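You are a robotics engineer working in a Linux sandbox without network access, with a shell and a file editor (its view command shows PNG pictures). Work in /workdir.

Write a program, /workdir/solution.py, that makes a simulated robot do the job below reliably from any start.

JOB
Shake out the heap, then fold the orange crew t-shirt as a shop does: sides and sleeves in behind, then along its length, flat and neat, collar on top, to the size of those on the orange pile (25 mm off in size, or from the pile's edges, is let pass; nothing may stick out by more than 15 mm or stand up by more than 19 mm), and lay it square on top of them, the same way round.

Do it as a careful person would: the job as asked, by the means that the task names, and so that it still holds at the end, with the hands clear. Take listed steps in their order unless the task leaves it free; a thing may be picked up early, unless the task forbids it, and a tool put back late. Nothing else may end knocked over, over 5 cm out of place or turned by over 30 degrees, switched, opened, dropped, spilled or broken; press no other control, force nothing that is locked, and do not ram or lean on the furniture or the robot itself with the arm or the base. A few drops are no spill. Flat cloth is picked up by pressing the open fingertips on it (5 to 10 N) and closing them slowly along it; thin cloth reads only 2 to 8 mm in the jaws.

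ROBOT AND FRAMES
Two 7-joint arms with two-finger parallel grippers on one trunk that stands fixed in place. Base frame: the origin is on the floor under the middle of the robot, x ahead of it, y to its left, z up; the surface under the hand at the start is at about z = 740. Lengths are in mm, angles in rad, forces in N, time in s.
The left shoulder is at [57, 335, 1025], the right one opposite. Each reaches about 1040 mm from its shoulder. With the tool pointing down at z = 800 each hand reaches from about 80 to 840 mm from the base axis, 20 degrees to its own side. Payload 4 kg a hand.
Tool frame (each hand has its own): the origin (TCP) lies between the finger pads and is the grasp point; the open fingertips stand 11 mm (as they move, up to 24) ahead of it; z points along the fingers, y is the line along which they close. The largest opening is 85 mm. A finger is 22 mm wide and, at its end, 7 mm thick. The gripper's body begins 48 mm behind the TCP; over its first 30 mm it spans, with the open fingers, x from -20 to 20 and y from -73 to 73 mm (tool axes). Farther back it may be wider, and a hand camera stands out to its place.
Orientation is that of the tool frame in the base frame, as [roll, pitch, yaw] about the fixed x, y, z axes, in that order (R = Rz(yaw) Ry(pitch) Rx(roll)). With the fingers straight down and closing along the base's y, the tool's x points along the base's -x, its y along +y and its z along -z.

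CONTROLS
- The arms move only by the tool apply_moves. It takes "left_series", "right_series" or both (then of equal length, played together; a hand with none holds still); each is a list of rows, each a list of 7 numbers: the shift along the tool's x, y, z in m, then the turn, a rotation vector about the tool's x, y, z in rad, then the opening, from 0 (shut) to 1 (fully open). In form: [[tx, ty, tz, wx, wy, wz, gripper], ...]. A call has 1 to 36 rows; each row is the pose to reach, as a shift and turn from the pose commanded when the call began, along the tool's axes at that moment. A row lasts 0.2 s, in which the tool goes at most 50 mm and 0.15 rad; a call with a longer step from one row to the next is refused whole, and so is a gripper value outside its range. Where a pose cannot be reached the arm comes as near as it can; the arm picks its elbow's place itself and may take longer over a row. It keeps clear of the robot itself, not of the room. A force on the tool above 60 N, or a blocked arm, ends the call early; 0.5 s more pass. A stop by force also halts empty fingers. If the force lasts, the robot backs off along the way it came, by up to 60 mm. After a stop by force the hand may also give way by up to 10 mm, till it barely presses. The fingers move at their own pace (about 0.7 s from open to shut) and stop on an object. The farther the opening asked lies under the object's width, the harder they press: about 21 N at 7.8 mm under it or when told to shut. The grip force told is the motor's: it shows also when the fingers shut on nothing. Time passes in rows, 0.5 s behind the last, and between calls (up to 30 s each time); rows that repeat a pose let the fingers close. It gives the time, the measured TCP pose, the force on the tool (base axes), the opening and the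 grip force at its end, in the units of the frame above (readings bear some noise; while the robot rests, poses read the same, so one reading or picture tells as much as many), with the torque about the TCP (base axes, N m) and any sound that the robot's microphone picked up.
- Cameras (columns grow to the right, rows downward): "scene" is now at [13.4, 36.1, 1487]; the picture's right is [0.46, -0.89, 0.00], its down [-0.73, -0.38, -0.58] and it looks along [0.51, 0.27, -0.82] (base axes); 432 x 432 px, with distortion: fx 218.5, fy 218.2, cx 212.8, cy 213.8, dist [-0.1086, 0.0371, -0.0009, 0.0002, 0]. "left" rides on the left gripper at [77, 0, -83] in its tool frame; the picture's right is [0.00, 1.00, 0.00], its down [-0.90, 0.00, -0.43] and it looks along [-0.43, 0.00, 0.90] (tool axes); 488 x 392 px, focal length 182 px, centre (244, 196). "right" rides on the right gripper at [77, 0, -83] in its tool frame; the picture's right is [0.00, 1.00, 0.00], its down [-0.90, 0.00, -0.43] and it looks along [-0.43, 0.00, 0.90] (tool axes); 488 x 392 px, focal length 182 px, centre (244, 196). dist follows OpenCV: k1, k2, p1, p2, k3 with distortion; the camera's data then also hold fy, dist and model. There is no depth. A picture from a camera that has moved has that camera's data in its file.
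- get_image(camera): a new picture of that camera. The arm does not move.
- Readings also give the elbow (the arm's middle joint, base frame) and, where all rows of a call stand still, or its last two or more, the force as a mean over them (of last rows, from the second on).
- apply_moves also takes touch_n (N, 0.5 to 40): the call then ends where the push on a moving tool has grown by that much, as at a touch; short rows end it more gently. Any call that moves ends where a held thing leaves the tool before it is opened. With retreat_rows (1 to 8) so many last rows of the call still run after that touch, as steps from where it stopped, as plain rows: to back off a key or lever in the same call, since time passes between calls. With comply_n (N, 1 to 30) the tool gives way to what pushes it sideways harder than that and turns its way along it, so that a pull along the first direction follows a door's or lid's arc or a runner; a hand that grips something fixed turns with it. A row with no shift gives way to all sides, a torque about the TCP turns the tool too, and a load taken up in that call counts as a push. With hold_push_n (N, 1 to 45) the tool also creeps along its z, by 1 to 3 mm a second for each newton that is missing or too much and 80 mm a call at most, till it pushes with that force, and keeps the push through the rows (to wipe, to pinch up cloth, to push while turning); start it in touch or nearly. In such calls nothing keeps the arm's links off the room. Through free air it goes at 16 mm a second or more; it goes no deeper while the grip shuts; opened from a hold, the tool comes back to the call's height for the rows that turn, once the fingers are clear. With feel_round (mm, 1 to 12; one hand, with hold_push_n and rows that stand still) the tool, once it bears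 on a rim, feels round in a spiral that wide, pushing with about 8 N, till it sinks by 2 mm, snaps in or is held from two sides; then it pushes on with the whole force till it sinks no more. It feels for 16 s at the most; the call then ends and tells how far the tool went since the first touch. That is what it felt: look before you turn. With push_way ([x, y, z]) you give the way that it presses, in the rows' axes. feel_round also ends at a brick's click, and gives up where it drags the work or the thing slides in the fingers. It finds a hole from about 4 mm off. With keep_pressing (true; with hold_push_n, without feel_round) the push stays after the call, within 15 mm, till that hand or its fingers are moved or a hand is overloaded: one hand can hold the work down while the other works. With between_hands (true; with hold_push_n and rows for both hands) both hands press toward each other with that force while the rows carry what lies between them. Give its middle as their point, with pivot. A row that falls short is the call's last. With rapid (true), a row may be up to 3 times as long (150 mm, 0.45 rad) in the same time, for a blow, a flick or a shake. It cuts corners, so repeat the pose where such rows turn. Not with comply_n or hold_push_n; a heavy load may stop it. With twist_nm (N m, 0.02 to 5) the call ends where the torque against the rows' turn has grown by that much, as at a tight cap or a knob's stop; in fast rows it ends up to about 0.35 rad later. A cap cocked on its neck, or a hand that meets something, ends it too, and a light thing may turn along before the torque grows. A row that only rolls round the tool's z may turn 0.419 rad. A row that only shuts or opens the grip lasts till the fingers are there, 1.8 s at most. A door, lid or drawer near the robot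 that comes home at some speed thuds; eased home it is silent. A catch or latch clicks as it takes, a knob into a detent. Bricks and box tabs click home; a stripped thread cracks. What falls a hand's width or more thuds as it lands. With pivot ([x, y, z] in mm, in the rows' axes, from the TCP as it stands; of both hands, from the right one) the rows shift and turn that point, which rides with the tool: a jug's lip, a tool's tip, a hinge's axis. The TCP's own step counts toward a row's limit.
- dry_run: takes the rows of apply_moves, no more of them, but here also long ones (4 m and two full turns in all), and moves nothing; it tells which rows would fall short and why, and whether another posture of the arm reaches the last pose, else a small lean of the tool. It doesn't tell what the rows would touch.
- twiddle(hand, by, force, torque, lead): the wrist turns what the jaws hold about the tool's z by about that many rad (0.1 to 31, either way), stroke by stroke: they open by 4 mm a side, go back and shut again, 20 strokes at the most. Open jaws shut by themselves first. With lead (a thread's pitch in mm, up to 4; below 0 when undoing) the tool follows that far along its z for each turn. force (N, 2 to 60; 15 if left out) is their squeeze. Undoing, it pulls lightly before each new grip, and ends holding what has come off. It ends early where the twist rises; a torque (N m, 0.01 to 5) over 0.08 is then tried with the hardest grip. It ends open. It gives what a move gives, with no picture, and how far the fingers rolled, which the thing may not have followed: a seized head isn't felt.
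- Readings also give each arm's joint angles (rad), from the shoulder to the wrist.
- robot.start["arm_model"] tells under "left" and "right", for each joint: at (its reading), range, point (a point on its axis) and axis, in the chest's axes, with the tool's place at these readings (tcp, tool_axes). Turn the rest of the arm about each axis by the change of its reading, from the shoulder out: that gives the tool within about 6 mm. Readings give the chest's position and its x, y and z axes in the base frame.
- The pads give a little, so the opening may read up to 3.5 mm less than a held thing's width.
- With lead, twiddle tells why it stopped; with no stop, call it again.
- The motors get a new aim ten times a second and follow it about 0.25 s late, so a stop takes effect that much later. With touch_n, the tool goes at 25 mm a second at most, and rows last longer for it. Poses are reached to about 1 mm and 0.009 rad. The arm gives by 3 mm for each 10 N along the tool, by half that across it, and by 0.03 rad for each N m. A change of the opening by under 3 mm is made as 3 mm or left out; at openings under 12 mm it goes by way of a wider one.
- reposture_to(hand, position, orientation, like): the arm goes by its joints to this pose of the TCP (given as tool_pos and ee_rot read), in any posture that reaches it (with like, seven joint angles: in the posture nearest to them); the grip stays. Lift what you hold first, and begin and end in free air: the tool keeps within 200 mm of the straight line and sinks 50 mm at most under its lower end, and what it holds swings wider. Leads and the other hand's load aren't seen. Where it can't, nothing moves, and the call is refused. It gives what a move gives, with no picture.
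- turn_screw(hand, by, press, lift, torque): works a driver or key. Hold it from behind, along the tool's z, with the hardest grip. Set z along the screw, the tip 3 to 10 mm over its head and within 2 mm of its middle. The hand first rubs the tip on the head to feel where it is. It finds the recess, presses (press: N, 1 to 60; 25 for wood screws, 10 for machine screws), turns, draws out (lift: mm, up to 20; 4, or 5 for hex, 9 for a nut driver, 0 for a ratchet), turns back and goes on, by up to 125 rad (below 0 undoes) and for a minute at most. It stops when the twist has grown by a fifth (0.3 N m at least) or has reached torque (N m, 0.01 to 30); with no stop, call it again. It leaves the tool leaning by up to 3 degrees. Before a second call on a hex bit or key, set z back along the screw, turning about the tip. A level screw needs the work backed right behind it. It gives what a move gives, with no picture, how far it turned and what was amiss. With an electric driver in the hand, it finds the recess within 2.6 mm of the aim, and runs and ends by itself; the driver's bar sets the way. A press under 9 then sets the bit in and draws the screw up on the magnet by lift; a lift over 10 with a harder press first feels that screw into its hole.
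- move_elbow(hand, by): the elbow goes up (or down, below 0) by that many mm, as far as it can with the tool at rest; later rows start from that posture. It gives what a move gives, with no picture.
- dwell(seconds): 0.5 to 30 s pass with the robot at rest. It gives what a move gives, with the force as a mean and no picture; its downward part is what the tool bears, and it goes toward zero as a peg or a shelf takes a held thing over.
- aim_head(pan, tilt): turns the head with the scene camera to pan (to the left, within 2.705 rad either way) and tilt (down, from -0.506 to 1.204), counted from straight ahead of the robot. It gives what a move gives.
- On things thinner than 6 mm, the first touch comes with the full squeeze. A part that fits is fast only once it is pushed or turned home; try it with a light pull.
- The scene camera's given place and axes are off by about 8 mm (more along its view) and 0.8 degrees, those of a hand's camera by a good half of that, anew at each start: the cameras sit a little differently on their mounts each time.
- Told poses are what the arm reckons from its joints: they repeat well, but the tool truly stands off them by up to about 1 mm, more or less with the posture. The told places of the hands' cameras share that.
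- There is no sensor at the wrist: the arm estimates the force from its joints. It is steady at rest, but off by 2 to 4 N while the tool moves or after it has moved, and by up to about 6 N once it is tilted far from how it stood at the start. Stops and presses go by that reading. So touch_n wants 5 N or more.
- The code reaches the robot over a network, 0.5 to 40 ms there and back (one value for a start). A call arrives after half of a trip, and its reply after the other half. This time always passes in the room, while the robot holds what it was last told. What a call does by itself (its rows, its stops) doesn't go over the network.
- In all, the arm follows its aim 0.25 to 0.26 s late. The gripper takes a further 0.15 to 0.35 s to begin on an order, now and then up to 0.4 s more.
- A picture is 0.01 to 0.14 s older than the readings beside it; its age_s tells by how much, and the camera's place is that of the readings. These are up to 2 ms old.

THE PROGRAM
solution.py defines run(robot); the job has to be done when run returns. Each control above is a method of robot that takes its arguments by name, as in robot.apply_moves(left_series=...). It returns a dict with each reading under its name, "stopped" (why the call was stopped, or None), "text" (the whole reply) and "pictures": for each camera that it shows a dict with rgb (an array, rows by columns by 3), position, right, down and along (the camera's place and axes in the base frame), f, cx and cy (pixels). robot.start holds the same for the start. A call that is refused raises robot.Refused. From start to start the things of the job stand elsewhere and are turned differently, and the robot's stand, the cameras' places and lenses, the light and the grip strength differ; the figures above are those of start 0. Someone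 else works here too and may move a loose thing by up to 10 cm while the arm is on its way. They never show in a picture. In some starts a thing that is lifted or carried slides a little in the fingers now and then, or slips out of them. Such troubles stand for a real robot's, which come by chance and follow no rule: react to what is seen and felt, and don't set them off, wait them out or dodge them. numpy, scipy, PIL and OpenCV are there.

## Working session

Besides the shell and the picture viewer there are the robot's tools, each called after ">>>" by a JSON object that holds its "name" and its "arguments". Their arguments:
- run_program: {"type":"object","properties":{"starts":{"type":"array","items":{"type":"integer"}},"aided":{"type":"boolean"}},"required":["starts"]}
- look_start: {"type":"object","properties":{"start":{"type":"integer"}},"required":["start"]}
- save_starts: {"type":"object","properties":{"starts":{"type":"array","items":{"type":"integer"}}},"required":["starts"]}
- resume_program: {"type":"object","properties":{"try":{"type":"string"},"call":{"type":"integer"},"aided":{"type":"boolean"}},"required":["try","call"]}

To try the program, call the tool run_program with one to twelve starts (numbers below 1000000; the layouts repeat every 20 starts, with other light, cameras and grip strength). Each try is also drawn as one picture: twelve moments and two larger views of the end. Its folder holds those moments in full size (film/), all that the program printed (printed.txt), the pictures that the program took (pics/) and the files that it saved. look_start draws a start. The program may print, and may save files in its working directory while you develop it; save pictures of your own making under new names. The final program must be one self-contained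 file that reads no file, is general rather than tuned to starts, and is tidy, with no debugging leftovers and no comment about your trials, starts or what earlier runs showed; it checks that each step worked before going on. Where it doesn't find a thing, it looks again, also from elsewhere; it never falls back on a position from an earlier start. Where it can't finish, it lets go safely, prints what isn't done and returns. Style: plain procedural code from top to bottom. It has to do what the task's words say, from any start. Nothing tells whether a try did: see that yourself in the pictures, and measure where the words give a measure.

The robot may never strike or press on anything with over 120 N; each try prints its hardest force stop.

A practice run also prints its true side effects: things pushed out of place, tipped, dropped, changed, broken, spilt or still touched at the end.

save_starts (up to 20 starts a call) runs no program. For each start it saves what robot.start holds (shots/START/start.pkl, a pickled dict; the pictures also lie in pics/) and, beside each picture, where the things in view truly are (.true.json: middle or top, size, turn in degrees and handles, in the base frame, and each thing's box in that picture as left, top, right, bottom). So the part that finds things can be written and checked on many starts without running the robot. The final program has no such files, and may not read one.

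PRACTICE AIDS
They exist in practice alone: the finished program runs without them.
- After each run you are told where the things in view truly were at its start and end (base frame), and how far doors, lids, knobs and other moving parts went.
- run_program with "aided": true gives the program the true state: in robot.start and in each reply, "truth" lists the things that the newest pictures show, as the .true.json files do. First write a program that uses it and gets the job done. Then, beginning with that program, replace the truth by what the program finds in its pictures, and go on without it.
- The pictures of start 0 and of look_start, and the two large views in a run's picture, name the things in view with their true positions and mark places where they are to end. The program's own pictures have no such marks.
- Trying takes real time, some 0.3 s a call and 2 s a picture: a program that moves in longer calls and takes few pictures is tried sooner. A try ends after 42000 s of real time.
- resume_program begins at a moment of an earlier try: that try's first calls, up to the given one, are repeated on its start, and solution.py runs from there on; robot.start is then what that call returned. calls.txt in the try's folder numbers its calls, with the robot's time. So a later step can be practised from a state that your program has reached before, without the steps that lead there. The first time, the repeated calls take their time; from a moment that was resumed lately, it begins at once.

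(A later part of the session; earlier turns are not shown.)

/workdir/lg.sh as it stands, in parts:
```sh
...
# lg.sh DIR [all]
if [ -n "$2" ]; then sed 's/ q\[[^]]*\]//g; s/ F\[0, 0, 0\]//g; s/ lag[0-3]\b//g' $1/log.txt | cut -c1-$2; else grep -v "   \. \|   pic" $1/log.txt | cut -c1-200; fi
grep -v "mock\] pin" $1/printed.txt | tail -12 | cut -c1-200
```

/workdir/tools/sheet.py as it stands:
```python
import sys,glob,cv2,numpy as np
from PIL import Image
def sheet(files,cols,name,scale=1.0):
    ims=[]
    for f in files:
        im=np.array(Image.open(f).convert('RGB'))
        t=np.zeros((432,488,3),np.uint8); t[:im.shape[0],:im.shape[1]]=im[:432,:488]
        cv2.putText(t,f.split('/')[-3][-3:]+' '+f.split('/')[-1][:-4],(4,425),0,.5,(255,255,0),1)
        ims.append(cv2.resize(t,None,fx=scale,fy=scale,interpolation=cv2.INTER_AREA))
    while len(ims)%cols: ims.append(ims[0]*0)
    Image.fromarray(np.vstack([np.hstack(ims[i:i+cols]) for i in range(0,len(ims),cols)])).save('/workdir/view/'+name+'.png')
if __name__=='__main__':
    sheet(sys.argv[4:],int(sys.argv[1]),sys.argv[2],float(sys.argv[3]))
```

View /workdir/view/lk.png

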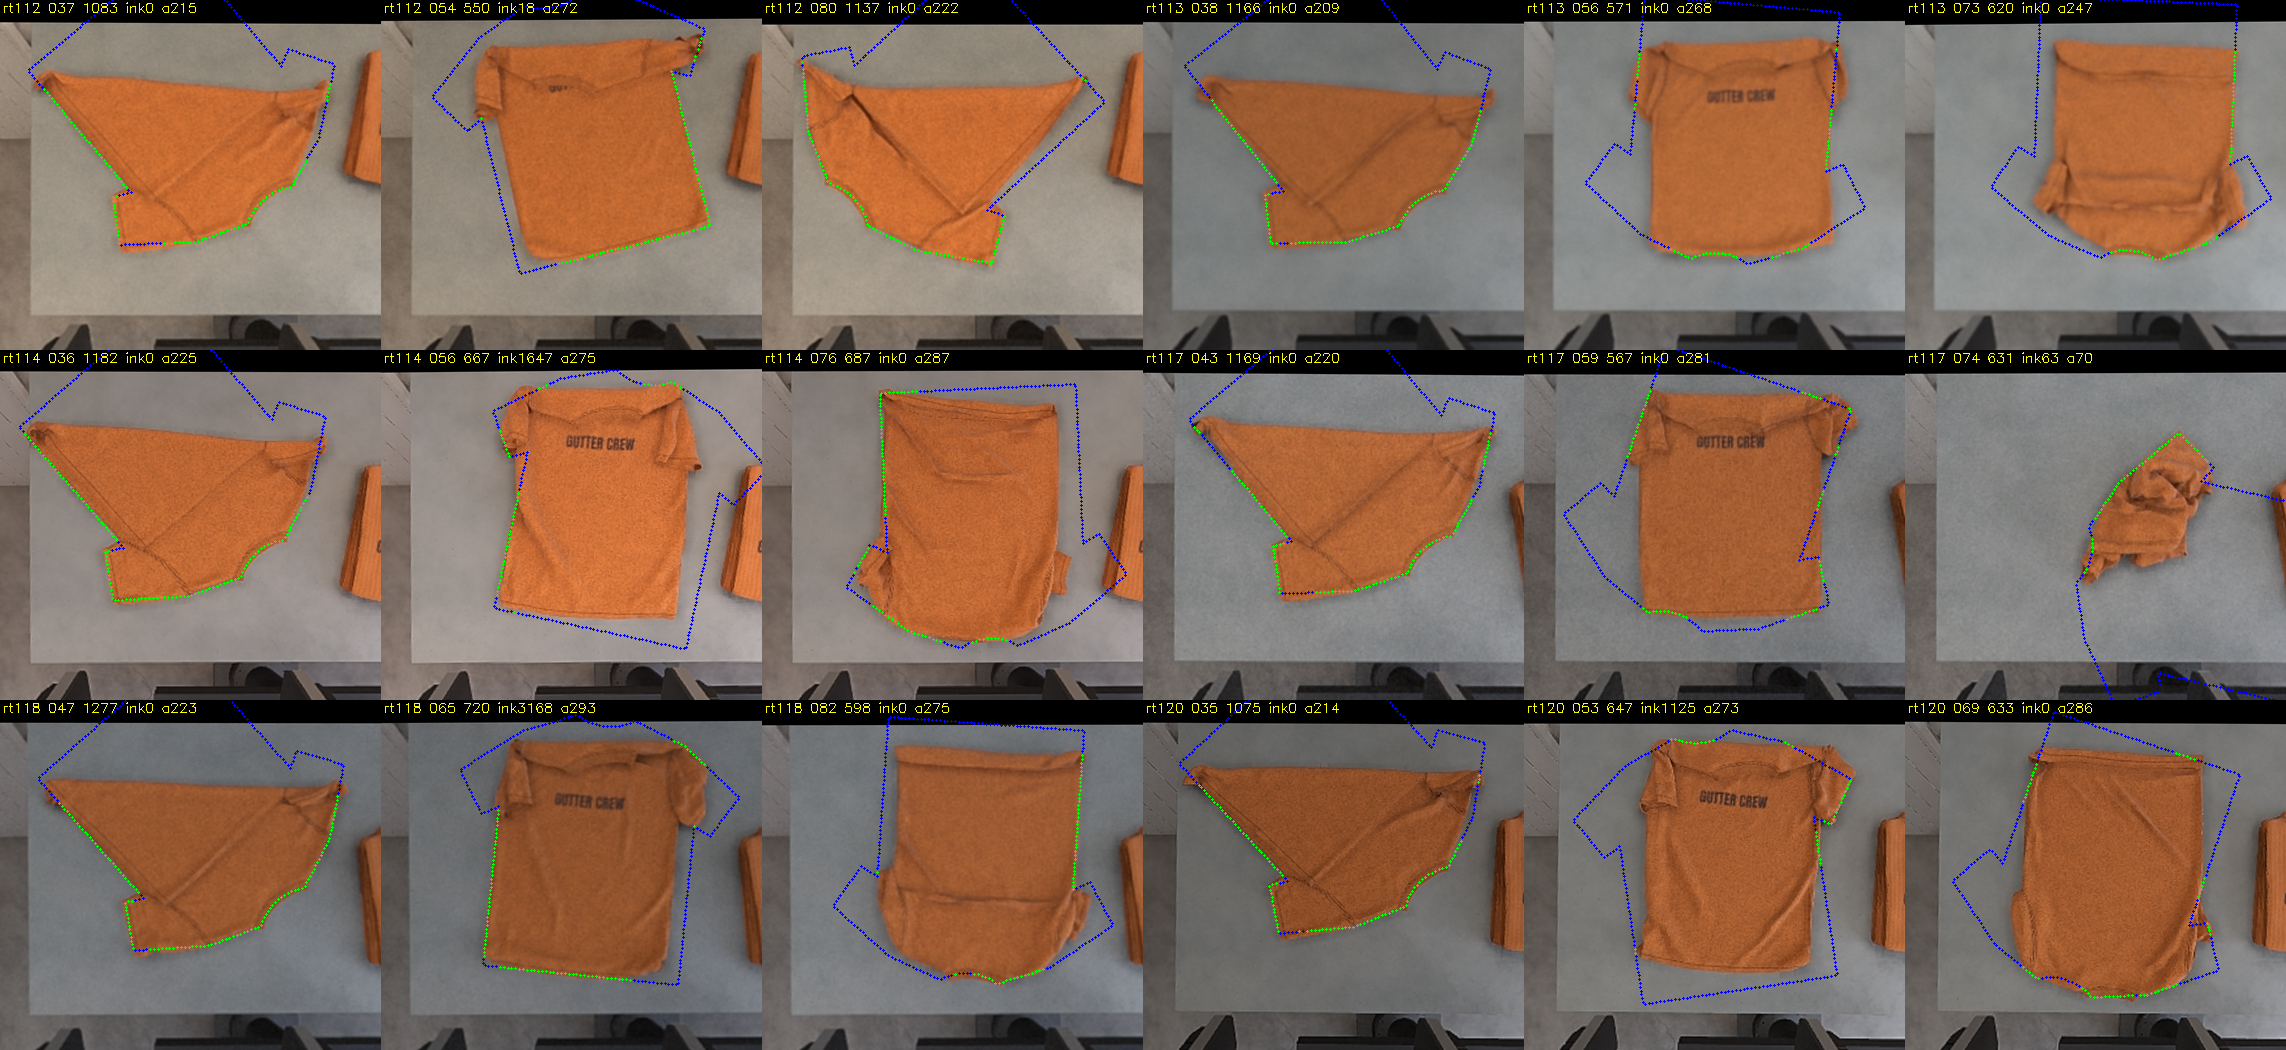

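View /workdir/view/lk2.png

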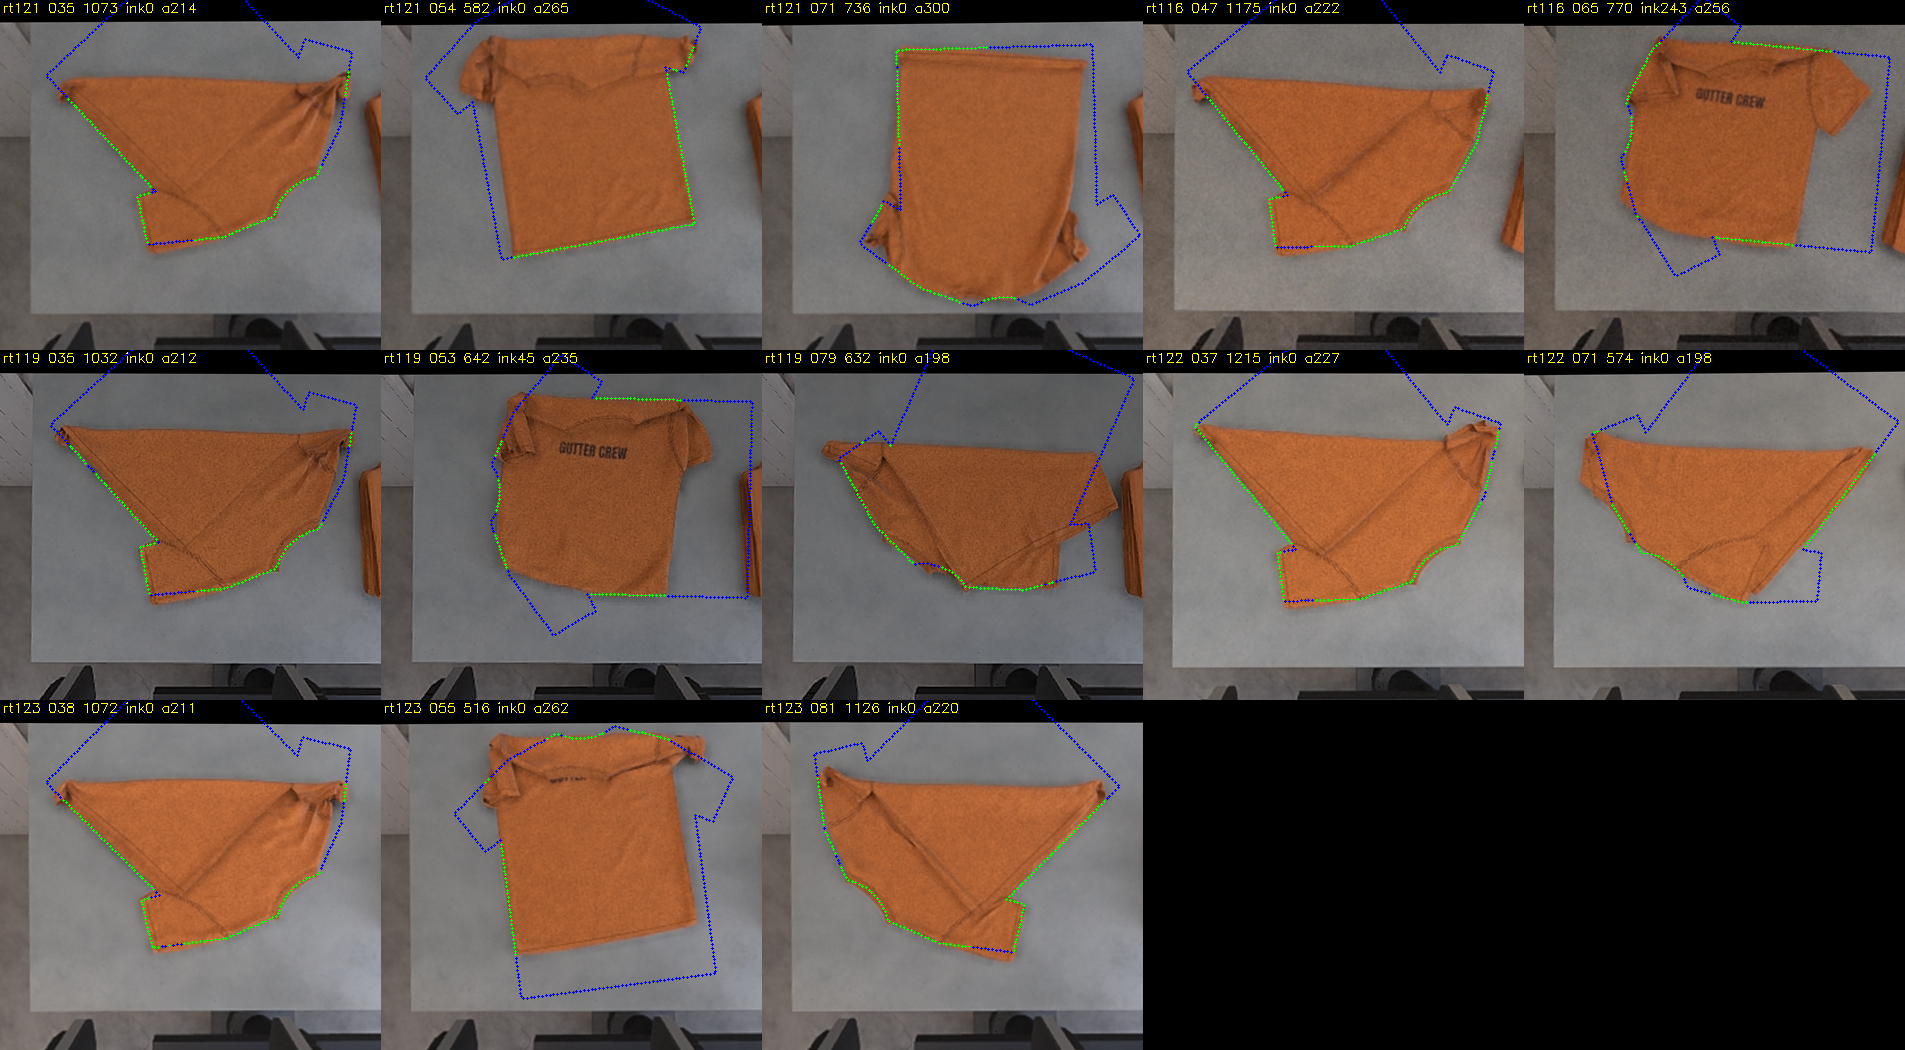

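```bash
cd /workdir; FROM=3 python3 tools/looks.py lk 5 runs/010_start{118,121,114}; ls runs/010_start118/pics | grep png | tail -22 | tr '\n' ' '
```

```text
066_right.png 074_scene.png 076_scene.png 078_scene.png 082_left.png 083_right.png 090_scene.png 093_left.png 094_right.png 099_scene.png 102_left.png 103_right.png 106_scene.png 111_scene.png 114_left.png 115_right.png 116_scene.png 121_scene.png 123_scene.png 126_left.png 127_right.png 128_scene.png 
```

View /workdir/runs/010_start118/film.png

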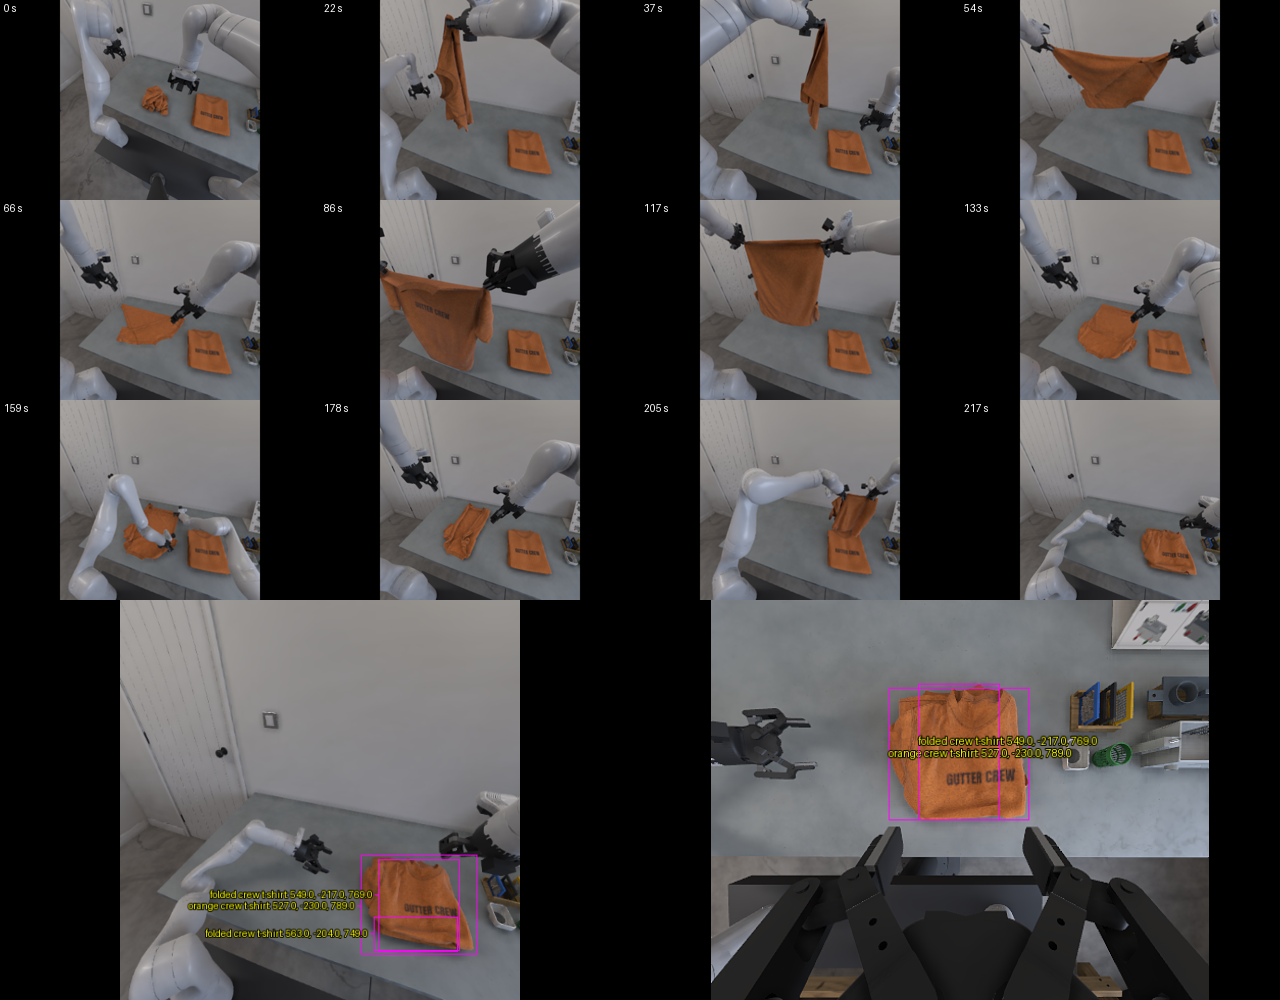

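View /workdir/view/lk.png

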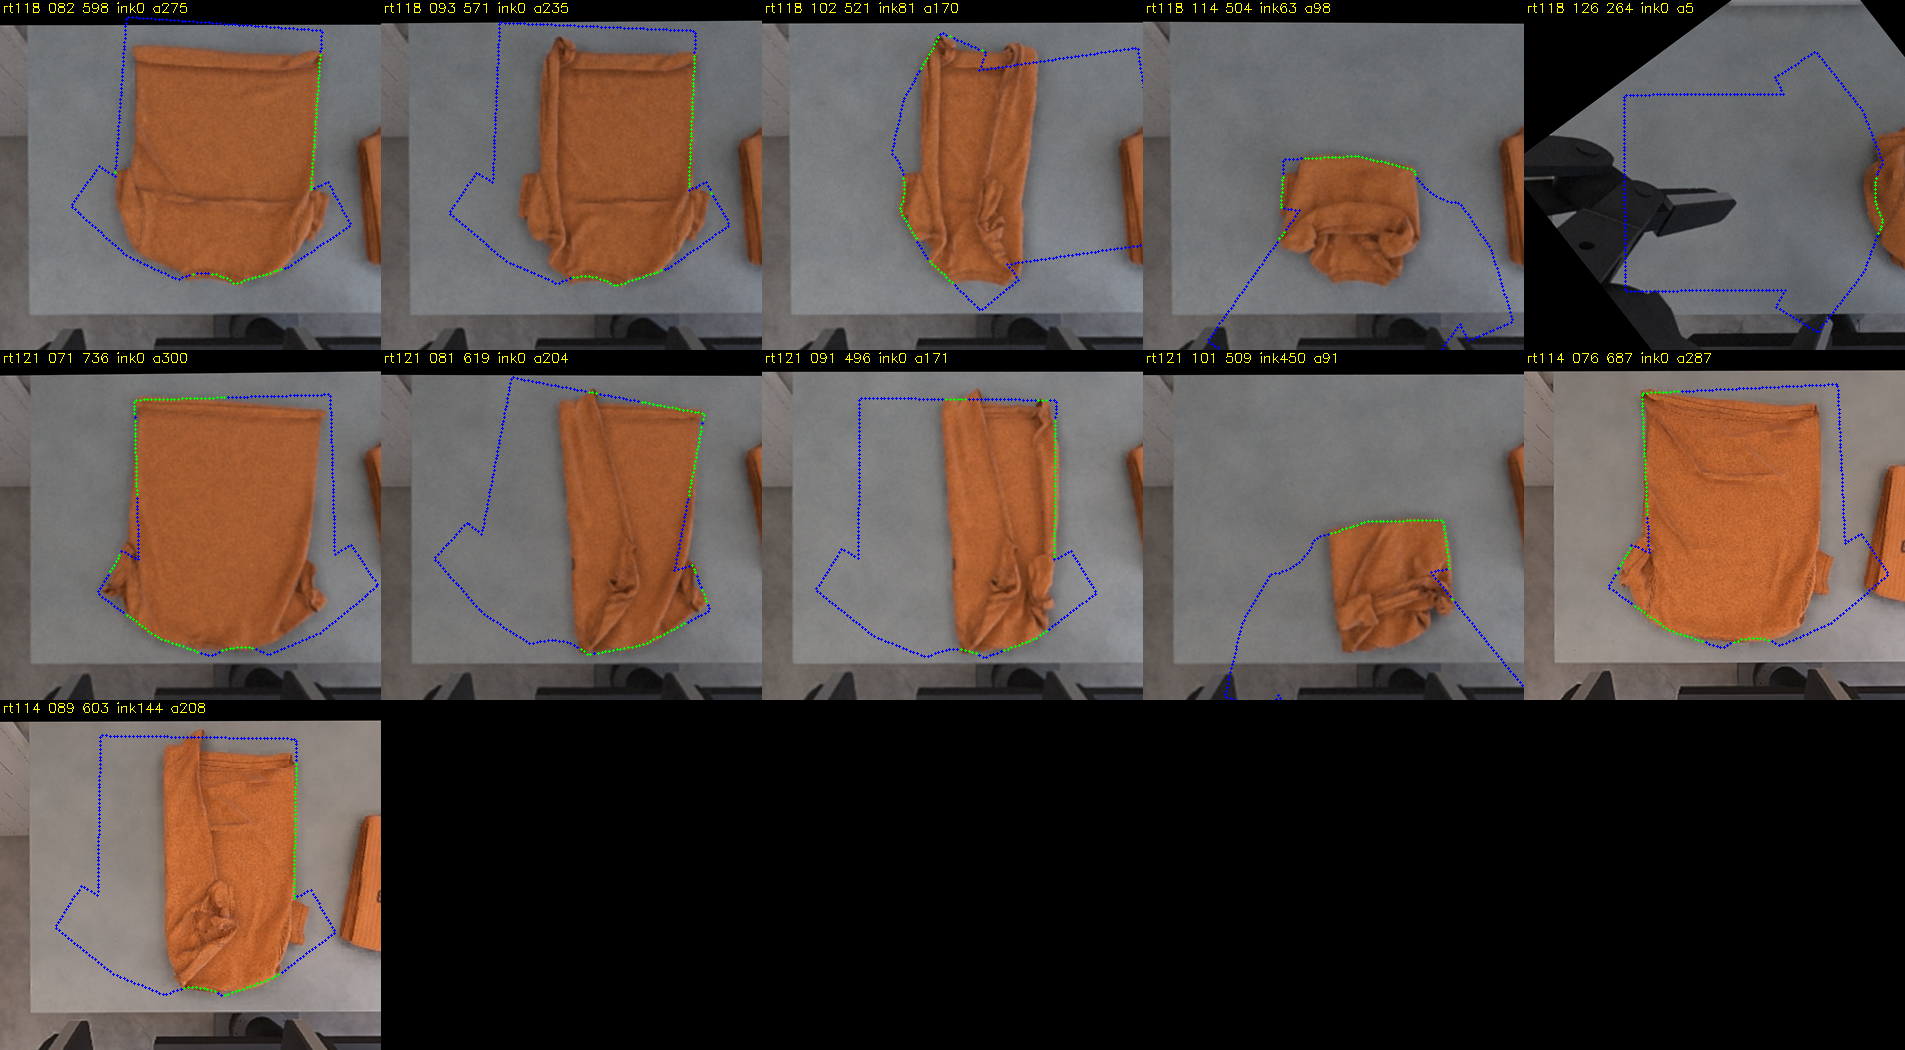

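```bash
cd /workdir; d=runs/010_start118/pics; python3 tools/sheet.py 4 sh 1.1 $d/074_scene.png $d/076_scene.png $d/078_scene.png $d/090_scene.png $d/099_scene.png $d/106_scene.png $d/111_scene.png $d/116_scene.png $d/121_scene.png $d/123_scene.png $d/126_left.png $d/127_right.png; sed 's/ lag[0-3]\b//g' runs/010_start118/log.txt | cut -c1-250 | sed -n '/^97.8 corners/,$p'
```

```text
97.8 corners {left=[405,571] right=[378,151]} 421 3168
97.8 pinch {left=[405,571] right=[378,151]} 40
100.8   . press_and_shut<pinch 9 | l [405,572,765] F[0, 1, 4] w41.2 q[-0.7, 0.7, -0.1, 1.9, 0.1, 0.5, -1.0] | r [377,152,765] F[3, 0, 5] w40.9 q[0.6, 1.1, -0.7, 1.3, 0.8, 1.0, 0.0] 
108.7   . press_and_shut<pinch 4 | l [405,571,788] F[0, 0, 0] w4.4 q[-0.7, 0.6, -0.1, 1.9, 0.1, 0.6, -1.0] | r [377,150,789] F[2, 0, 1] w4.8 q[0.6, 1.0, -0.8, 1.3, 0.7, 1.1, 0.0] 
111.4   . raise_between<lay_from_hem 10 | l [538,491,1479] F[0, -2, 1] w4.0 q[-0.4, -0.1, -0.1, 1.2, -0.1, 0.9, -1.2] | r [542,89,1474] F[1, 3, -3] w4.8 q[-0.2, 0.2, -1.2, 1.2, 0.6, 0.5, 0.4] 
113.8   . raise_between<lay_from_hem 5 | l [539,523,1478] F[-1, -7, 2] w4.0 lag13 q[-0.5, -0.1, -0.0, 1.2, -0.0, 0.8, -1.2] | r [539,56,1474] F[1, 7, -5] w4.8 lag16 q[-0.4, 0.2, -1.3, 1.2, 0.5, 0.6, 0.6] stopped in row 5 (right hand): the force on th
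113.8 span 391 491 447
116.6   . raise_between<lay_from_hem 11 | l [538,517,1479] F[-2, -5, 3] w4.0 q[-0.4, -0.1, -0.0, 1.2, -0.0, 0.9, -1.2] | r [544,60,1474] F[2, 5, -2] w4.8 q[-0.4, 0.2, -1.3, 1.2, 0.5, 0.5, 0.6] 
116.6   pic scene {centre=[572,292,1166] corners=[[545,539,1482],[549,56,1470],[636,41,970],[625,539,969]] top_z=1491 own_corners=[[561,533,1470],[568,64,1460],[586,47,958],[624,537,959]] lies_open=0.09 neck=[562,289,855]}
119.2   . lay_down<lay_from_hem 9 | l [258,531,1456] F[-4, -4, 1] w4.0 q[-0.5, -0.4, 0.0, 1.2, 0.2, 1.5, -0.9] | r [232,83,1454] F[2, 5, -3] w4.8 lag4 q[-1.0, 0.3, -2.5, 1.2, 0.4, 1.1, 0.1] 
119.2 lay
119.2   pic scene {centre=[243,315,1135] corners=[[199,63,940],[273,69,936],[297,580,938],[254,577,1073]] top_z=1467 own_corners=[[272,553,1443],[241,93,1429],[222,68,928],[308,557,925]] lies_open=0.12 neck=[202,313,826]}
125.5   . lay_down<lay_from_hem 16 | l [893,499,775] F[-1, -5, 2] w4.0 lag8 q[-0.2, 1.2, -0.0, 1.2, -0.0, -0.1, -1.3] | r [859,39,775] F[1, 6, 3] w4.8 lag7 q[-2.3, -1.6, -2.0, 1.2, -2.9, 0.7, 2.8] 
125.5 laid
125.5   pic scene {centre=[632,286,748] corners=[[434,52,750],[897,29,752],[925,517,759],[407,501,753]] top_z=785 own_corners=[[914,510,759],[883,36,758],[451,77,741],[527,516,744]] lies_open=0.76 neck=[334,308,742]}
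128.5   . let_go<lay_down 4 | l [913,498,885] F[1, -1, 3] w40.1 lag9 q[-0.2, 1.0, 0.0, 1.1, -0.0, 0.1, -1.3] | r [879,33,879] F[2, 4, -1] w40.9 lag6 q[-2.3, -1.5, -1.9, 1.2, -2.7, 0.7, 2.6] 
132.7   . look<shake_out 7 | l [358,380,1296] F[1, 1, -1] w84.7 q[-1.0, -0.2, -0.5, 1.3, -0.3, 1.8, 0.5] | r [383,29,1194] F[2, 1, 1] w85.1 q[-1.4, -0.5, -1.4, 1.3, -0.8, 1.6, 0.8] 
132.7   pic left {centre=[633,284,747] corners=[[433,52,750],[894,28,758],[925,505,757],[407,501,753]] top_z=782 own_corners=[[913,505,744],[882,40,755],[451,77,741],[527,516,744]] lies_open=0.77 neck=[334,308,742]}
132.7   pic right
138.9 repose right [0.72,0.11,-0.08,1.36,-0.08,1.25,0.21] [381,30,1193]
138.9 FIT {score=598 origin=[999,278] angle=1.50 ink=0.00 face=-1 area=275 neck=0.53 sh=[0.89,0.13] sl=[0.13,0.03] side=[0.89,0.00] hem=[0.20,0.01]}
138.9 side 1 {right=[189,557] left=[200,98]}
138.9 pinch {left=[915,484] right=[456,505]} 44
142.2   . press_and_shut<pinch 9 | l [901,481,769] F[0, -1, 6] w44.1 lag4 q[-0.2, 1.2, -0.1, 1.1, 0.6, 0.1, -0.5] | r [450,486,763] F[2, 7, 1] w44.1 q[0.9, 1.4, -0.5, 1.0, 0.1, -0.1, 0.5] 
146.3   . press_and_shut<pinch 4 | l [898,481,790] F[0, -2, 2] w6.1 q[-0.3, 1.2, -0.2, 1.1, 0.6, 0.2, -0.5] | r [449,483,786] F[0, 4, -3] w4.0 q[0.9, 1.3, -0.5, 1.0, 0.1, -0.1, 0.5] 
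149.8   . swing_over<fold_side 11 | l [892,380,783] F[-2, 1, 5] w6.5 lag4 q[0.0, 1.1, 0.1, 1.2, 0.6, 0.1, -0.7] | r [442,403,774] F[3, 6, -1] w4.0 q[0.7, 1.3, -0.6, 1.3, 0.1, -0.3, 0.6] 
149.8 side down
149.8   pic scene {centre=[629,270,748] corners=[[358,137,751],[894,43,752],[929,393,760],[364,409,748]] top_z=781 own_corners=[[914,386,756],[883,55,754],[451,78,741],[502,464,745]] lies_open=0.65 neck=[330,302,742]}
152.9   . let_go<fold_side 4 | l [889,355,884] F[-1, -2, -1] w30.4 lag6 q[-0.0, 1.0, -0.0, 1.1, 0.5, 0.3, -0.6] | r [442,380,880] F[2, 3, -3] w30.0 lag6 q[0.7, 1.0, -0.6, 1.5, 0.1, -0.2, 0.5] 
155.7   . look<fold_and_lay 7 | l [358,380,1297] F[0, 0, 2] w85.1 q[-0.6, -0.2, -0.2, 1.3, -0.2, 1.7, 0.3] | r [380,29,1193] F[2, 4, -2] w85.1 q[0.6, 0.1, -0.2, 1.4, -0.1, 1.3, 0.2] 
155.7   pic left {centre=[630,272,748] corners=[[435,52,750],[895,43,752],[914,415,756],[361,410,745]] top_z=802 own_corners=[[901,391,782],[883,55,754],[451,78,741],[505,465,745]] lies_open=0.66 neck=[330,302,742]}
155.7   pic right
155.7 side -1 {left=[-264,496] right=[-212,87]}
155.7 pinch {left=[486,49] right=[897,73]} 44
159.1   . press_and_shut<pinch 8 | l [479,58,769] F[1, 0, 4] w44.1 lag4 q[0.1, 0.8, -0.4, 2.2, 0.1, -0.4, 0.4] | r [881,65,766] F[3, 4, 2] w44.5 lag4 q[0.4, 1.3, -0.1, 1.0, -0.1, -0.2, 0.2] 
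162.6   . press_and_shut<pinch 4 | l [478,59,793] F[2, 2, -1] w4.4 q[0.1, 0.7, -0.4, 2.2, 0.1, -0.3, 0.4] | r [878,62,787] F[2, 3, -3] w5.1 q[0.4, 1.3, -0.1, 1.0, -0.1, -0.2, 0.2] 
165.3   . swing_over<fold_side 11 | l [494,289,782] F[2, 0, 1] w4.4 q[-0.8, 0.9, -0.8, 2.2, 0.6, -0.0, 0.6] | r [887,186,778] F[1, 2, 2] w5.1 q[0.6, 1.5, 0.0, 0.5, -0.2, 0.1, 0.2] 
165.3 side down
165.3   pic scene {centre=[632,312,750] corners=[[340,199,757],[910,155,747],[914,417,757],[361,410,745]] top_z=802 own_corners=[[902,392,782],[886,184,768],[468,272,778],[505,465,745]] lies_open=0.48 neck=[330,299,742]}
167.3   . let_go<fold_side 4 | l [495,311,892] F[2, 1, 1] w30.4 q[-1.1, 0.8, -1.2, 2.1, 0.5, 0.4, 0.7] | r [888,209,890] F[2, 3, -3] w30.0 lag5 q[0.6, 1.4, 0.2, 0.4, -0.2, 0.3, 0.1] 
170.4   . look<fold_and_lay 6 | l [358,379,1296] F[0, 0, 0] w85.1 q[-2.3, 0.3, -2.4, 1.3, 0.2, 1.7, -0.0] | r [380,28,1195] F[3, 2, 0] w85.1 q[0.7, 0.1, -0.0, 1.4, -0.1, 1.3, 0.2] 
170.4   pic left {centre=[632,313,751] corners=[[340,199,757],[906,150,751],[914,417,757],[361,410,745]] top_z=802 own_corners=[[902,392,782],[883,219,782],[459,275,781],[505,465,745]] lies_open=0.48 neck=[330,299,742]}
170.4   pic right
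178.2 repose left [0.04,-0.21,0.19,1.28,-0.01,1.71,0.15] [358,380,1295]
178.2 strip
178.2   pic scene {centre=[632,313,751] corners=[[340,199,757],[906,150,751],[914,417,757],[361,410,745]] top_z=802 own_corners=[[902,392,782],[883,219,782],[459,275,781],[505,465,745]] lies_open=0.48 neck=[330,299,742]}
178.2 strip [[-137,-123],[152,157]] 44 673
178.2 pinch {left=[943,395] right=[924,186]} 50
182.5   . press_and_shut<pinch 9 | l [928,400,767] F[1, -1, 3] w50.0 lag4 q[-0.5, 1.4, -0.5, 0.9, -1.0, 0.5, 1.9] | r [909,176,769] F[2, 4, 1] w50.4 q[0.6, 1.6, 0.1, 0.3, -0.3, 0.2, 0.1] 
185.2   . press_and_shut<pinch 4 | l [926,401,791] F[2, 0, 0] w1.5 lag4 q[-0.5, 1.4, -0.5, 0.9, -1.0, 0.5, 1.8] | r [906,175,790] F[1, 4, -3] w1.5 q[0.6, 1.5, 0.1, 0.4, -0.3, 0.2, 0.2] 
189.1   . swing_over<fold_length 13 | l [477,434,798] F[0, 0, -2] w1.5 q[-0.2, 0.6, 0.1, 2.0, -0.3, 0.5, 1.2] | r [453,218,798] F[2, 3, 0] w1.5 q[1.2, 0.9, 0.3, 1.4, -0.2, 0.5, -0.2] 
189.1 length down
189.1   pic scene {centre=[505,319,757] corners=[[342,199,749],[611,161,758],[608,490,742],[361,409,747]] top_z=824 own_corners=[[441,445,774],[440,259,764],[455,282,767],[507,466,744]] lies_open=0.27 neck=[330,299,742]}
191.8   . let_go<fold_length 4 | l [457,437,907] F[-2, 1, 0] w36.5 q[-0.3, 0.4, 0.1, 1.9, -0.2, 0.8, 1.0] | r [433,220,907] F[2, 4, -1] w36.5 q[1.3, 0.7, 0.4, 1.4, -0.2, 0.7, -0.3] 
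193.5   . look<fold_and_lay 5 | l [356,380,1296] F[-2, -1, 0] w84.7 q[-0.2, -0.2, 0.0, 1.3, -0.1, 1.7, 0.2] | r [380,29,1193] F[1, 2, -1] w85.1 q[1.1, 0.1, 0.3, 1.4, -0.1, 1.3, 0.3] 
193.5   pic left {centre=[505,319,757] corners=[[342,199,749],[612,161,758],[608,490,742],[413,489,795]] top_z=813 own_corners=[[436,448,757],[431,251,752],[455,282,768],[507,466,744]] lies_open=0.28 neck=[329,299,742]}
193.5   pic right
193.5 packet
193.5   pic scene {centre=[505,319,757] corners=[[342,199,749],[612,161,758],[608,490,742],[413,489,795]] top_z=813 own_corners=[[436,448,757],[431,251,752],[455,282,768],[507,466,744]] lies_open=0.28 neck=[329,299,742]}
193.5 strip [[-160,-154],[197,145]] 349 673
193.5 pinch {left=[636,400] right=[624,240]} 64
197.2   . press_and_shut<pinch 9 | l [638,395,770] F[0, 1, 0] w63.6 q[0.0, 1.0, 0.1, 1.2, 0.1, 1.1, -1.7] | r [623,226,769] F[1, 3, -1] w64.4 q[0.5, 1.3, -0.0, 0.9, -1.0, 0.8, 1.6] 
200.2   . press_and_shut<pinch 4 | l [639,394,797] F[-1, -1, -2] w3.6 q[0.0, 1.0, 0.1, 1.2, 0.1, 1.1, -1.7] | r [623,222,794] F[2, 5, -2] w4.0 q[0.5, 1.2, -0.0, 0.9, -1.0, 0.8, 1.6] 
205.3   . lift_onto_pile<fold_and_lay 21 | l [703,-110,1148] F[2, 0, 0] w3.6 lag4 q[0.6, 0.6, -0.1, 1.2, 0.1, 0.5, -2.4] | r [725,-278,1154] F[0, 3, -2] w4.0 q[0.5, 0.5, 0.8, 1.1, -0.5, 1.1, 1.7] 
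205.3 over pile
205.3   pic scene {centre=[721,-213,981] corners=[[640,-303,857],[749,-340,948],[766,-65,863],[683,-47,1049]] top_z=1161 own_corners=[[709,-120,790],[657,-288,804],[725,-250,928],[749,-67,860]] lies_open=0.10 neck=[748,-240,825]}
208.4   . lift_onto_pile<fold_and_lay 13 | l [381,-154,826] F[1, -1, -2] w3.6 q[0.9, 0.8, -0.1, 1.3, 0.1, 1.0, -2.8] | r [400,-314,828] F[4, 3, 1] w4.0 q[0.5, 0.5, 0.7, 2.2, -0.5, 0.6, 2.0] 
208.4 on pile
208.4   pic scene {centre=[526,-229,789] corners=[[396,-84,780],[383,-376,810],[681,-358,791],[689,-48,754]] top_z=833 own_corners=[[689,-48,754],[669,-351,785],[585,-273,789],[583,-43,756]] lies_open=0.31 neck=[690,-263,787]}
210.7   . let_go<lift_onto_pile 4 | l [370,-155,937] F[0, 0, -2] w50.4 q[1.0, 0.7, -0.1, 1.2, 0.1, 1.3, -2.8] | r [388,-315,938] F[2, 3, 0] w50.0 q[0.8, 0.2, 0.9, 2.1, -0.2, 0.9, 1.7] 
214.3   . views<finale 10 | l [429,142,1093] F[2, 0, 0] w85.1 q[-0.6, 1.0, -2.2, 1.8, 1.1, 1.6, -0.6] | r [396,-217,1165] F[0, 2, 0] w85.1 q[0.5, -0.2, 0.0, 1.7, 0.2, 1.2, -0.5] 
214.3   pic left {centre=[527,-230,789] corners=[[396,-84,780],[378,-381,807],[682,-358,790],[689,-48,754]] top_z=823 own_corners=[[689,-48,754],[670,-351,785],[586,-273,788],[583,-43,756]] lies_open=0.32 neck=[690,-263,785]} {centre=[549,-217,769] s
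214.3   pic right {centre=[527,-230,789] corners=[[396,-84,780],[378,-381,807],[682,-358,790],[689,-48,754]] top_z=823 own_corners=[[689,-48,754],[670,-351,785],[586,-273,788],[583,-43,756]] lies_open=0.32 neck=[690,-263,785]} {centre=[549,-217,769] 
214.3   pic scene {centre=[527,-230,789] corners=[[396,-84,780],[378,-381,807],[682,-358,790],[689,-48,754]] top_z=823 own_corners=[[689,-48,754],[670,-351,785],[586,-273,788],[583,-43,756]] lies_open=0.32 neck=[690,-263,785]} {centre=[549,-217,769] 
216.9   . finale<fold_and_lay 5 | l [542,131,857] F[3, 0, 0] w85.1 lag56 q[-0.8, 2.1, -2.1, 1.8, 1.4, 1.2, 0.6] stopped in row 4 (left hand): the arm was blocked (upper arm on something outside); the commanded pose is now the measured one
216.9 SETBACK a move was stopped: stopped in row 4 (left hand): the arm was blocked (upper arm on something outside); the commanded pose is now the measured one
```

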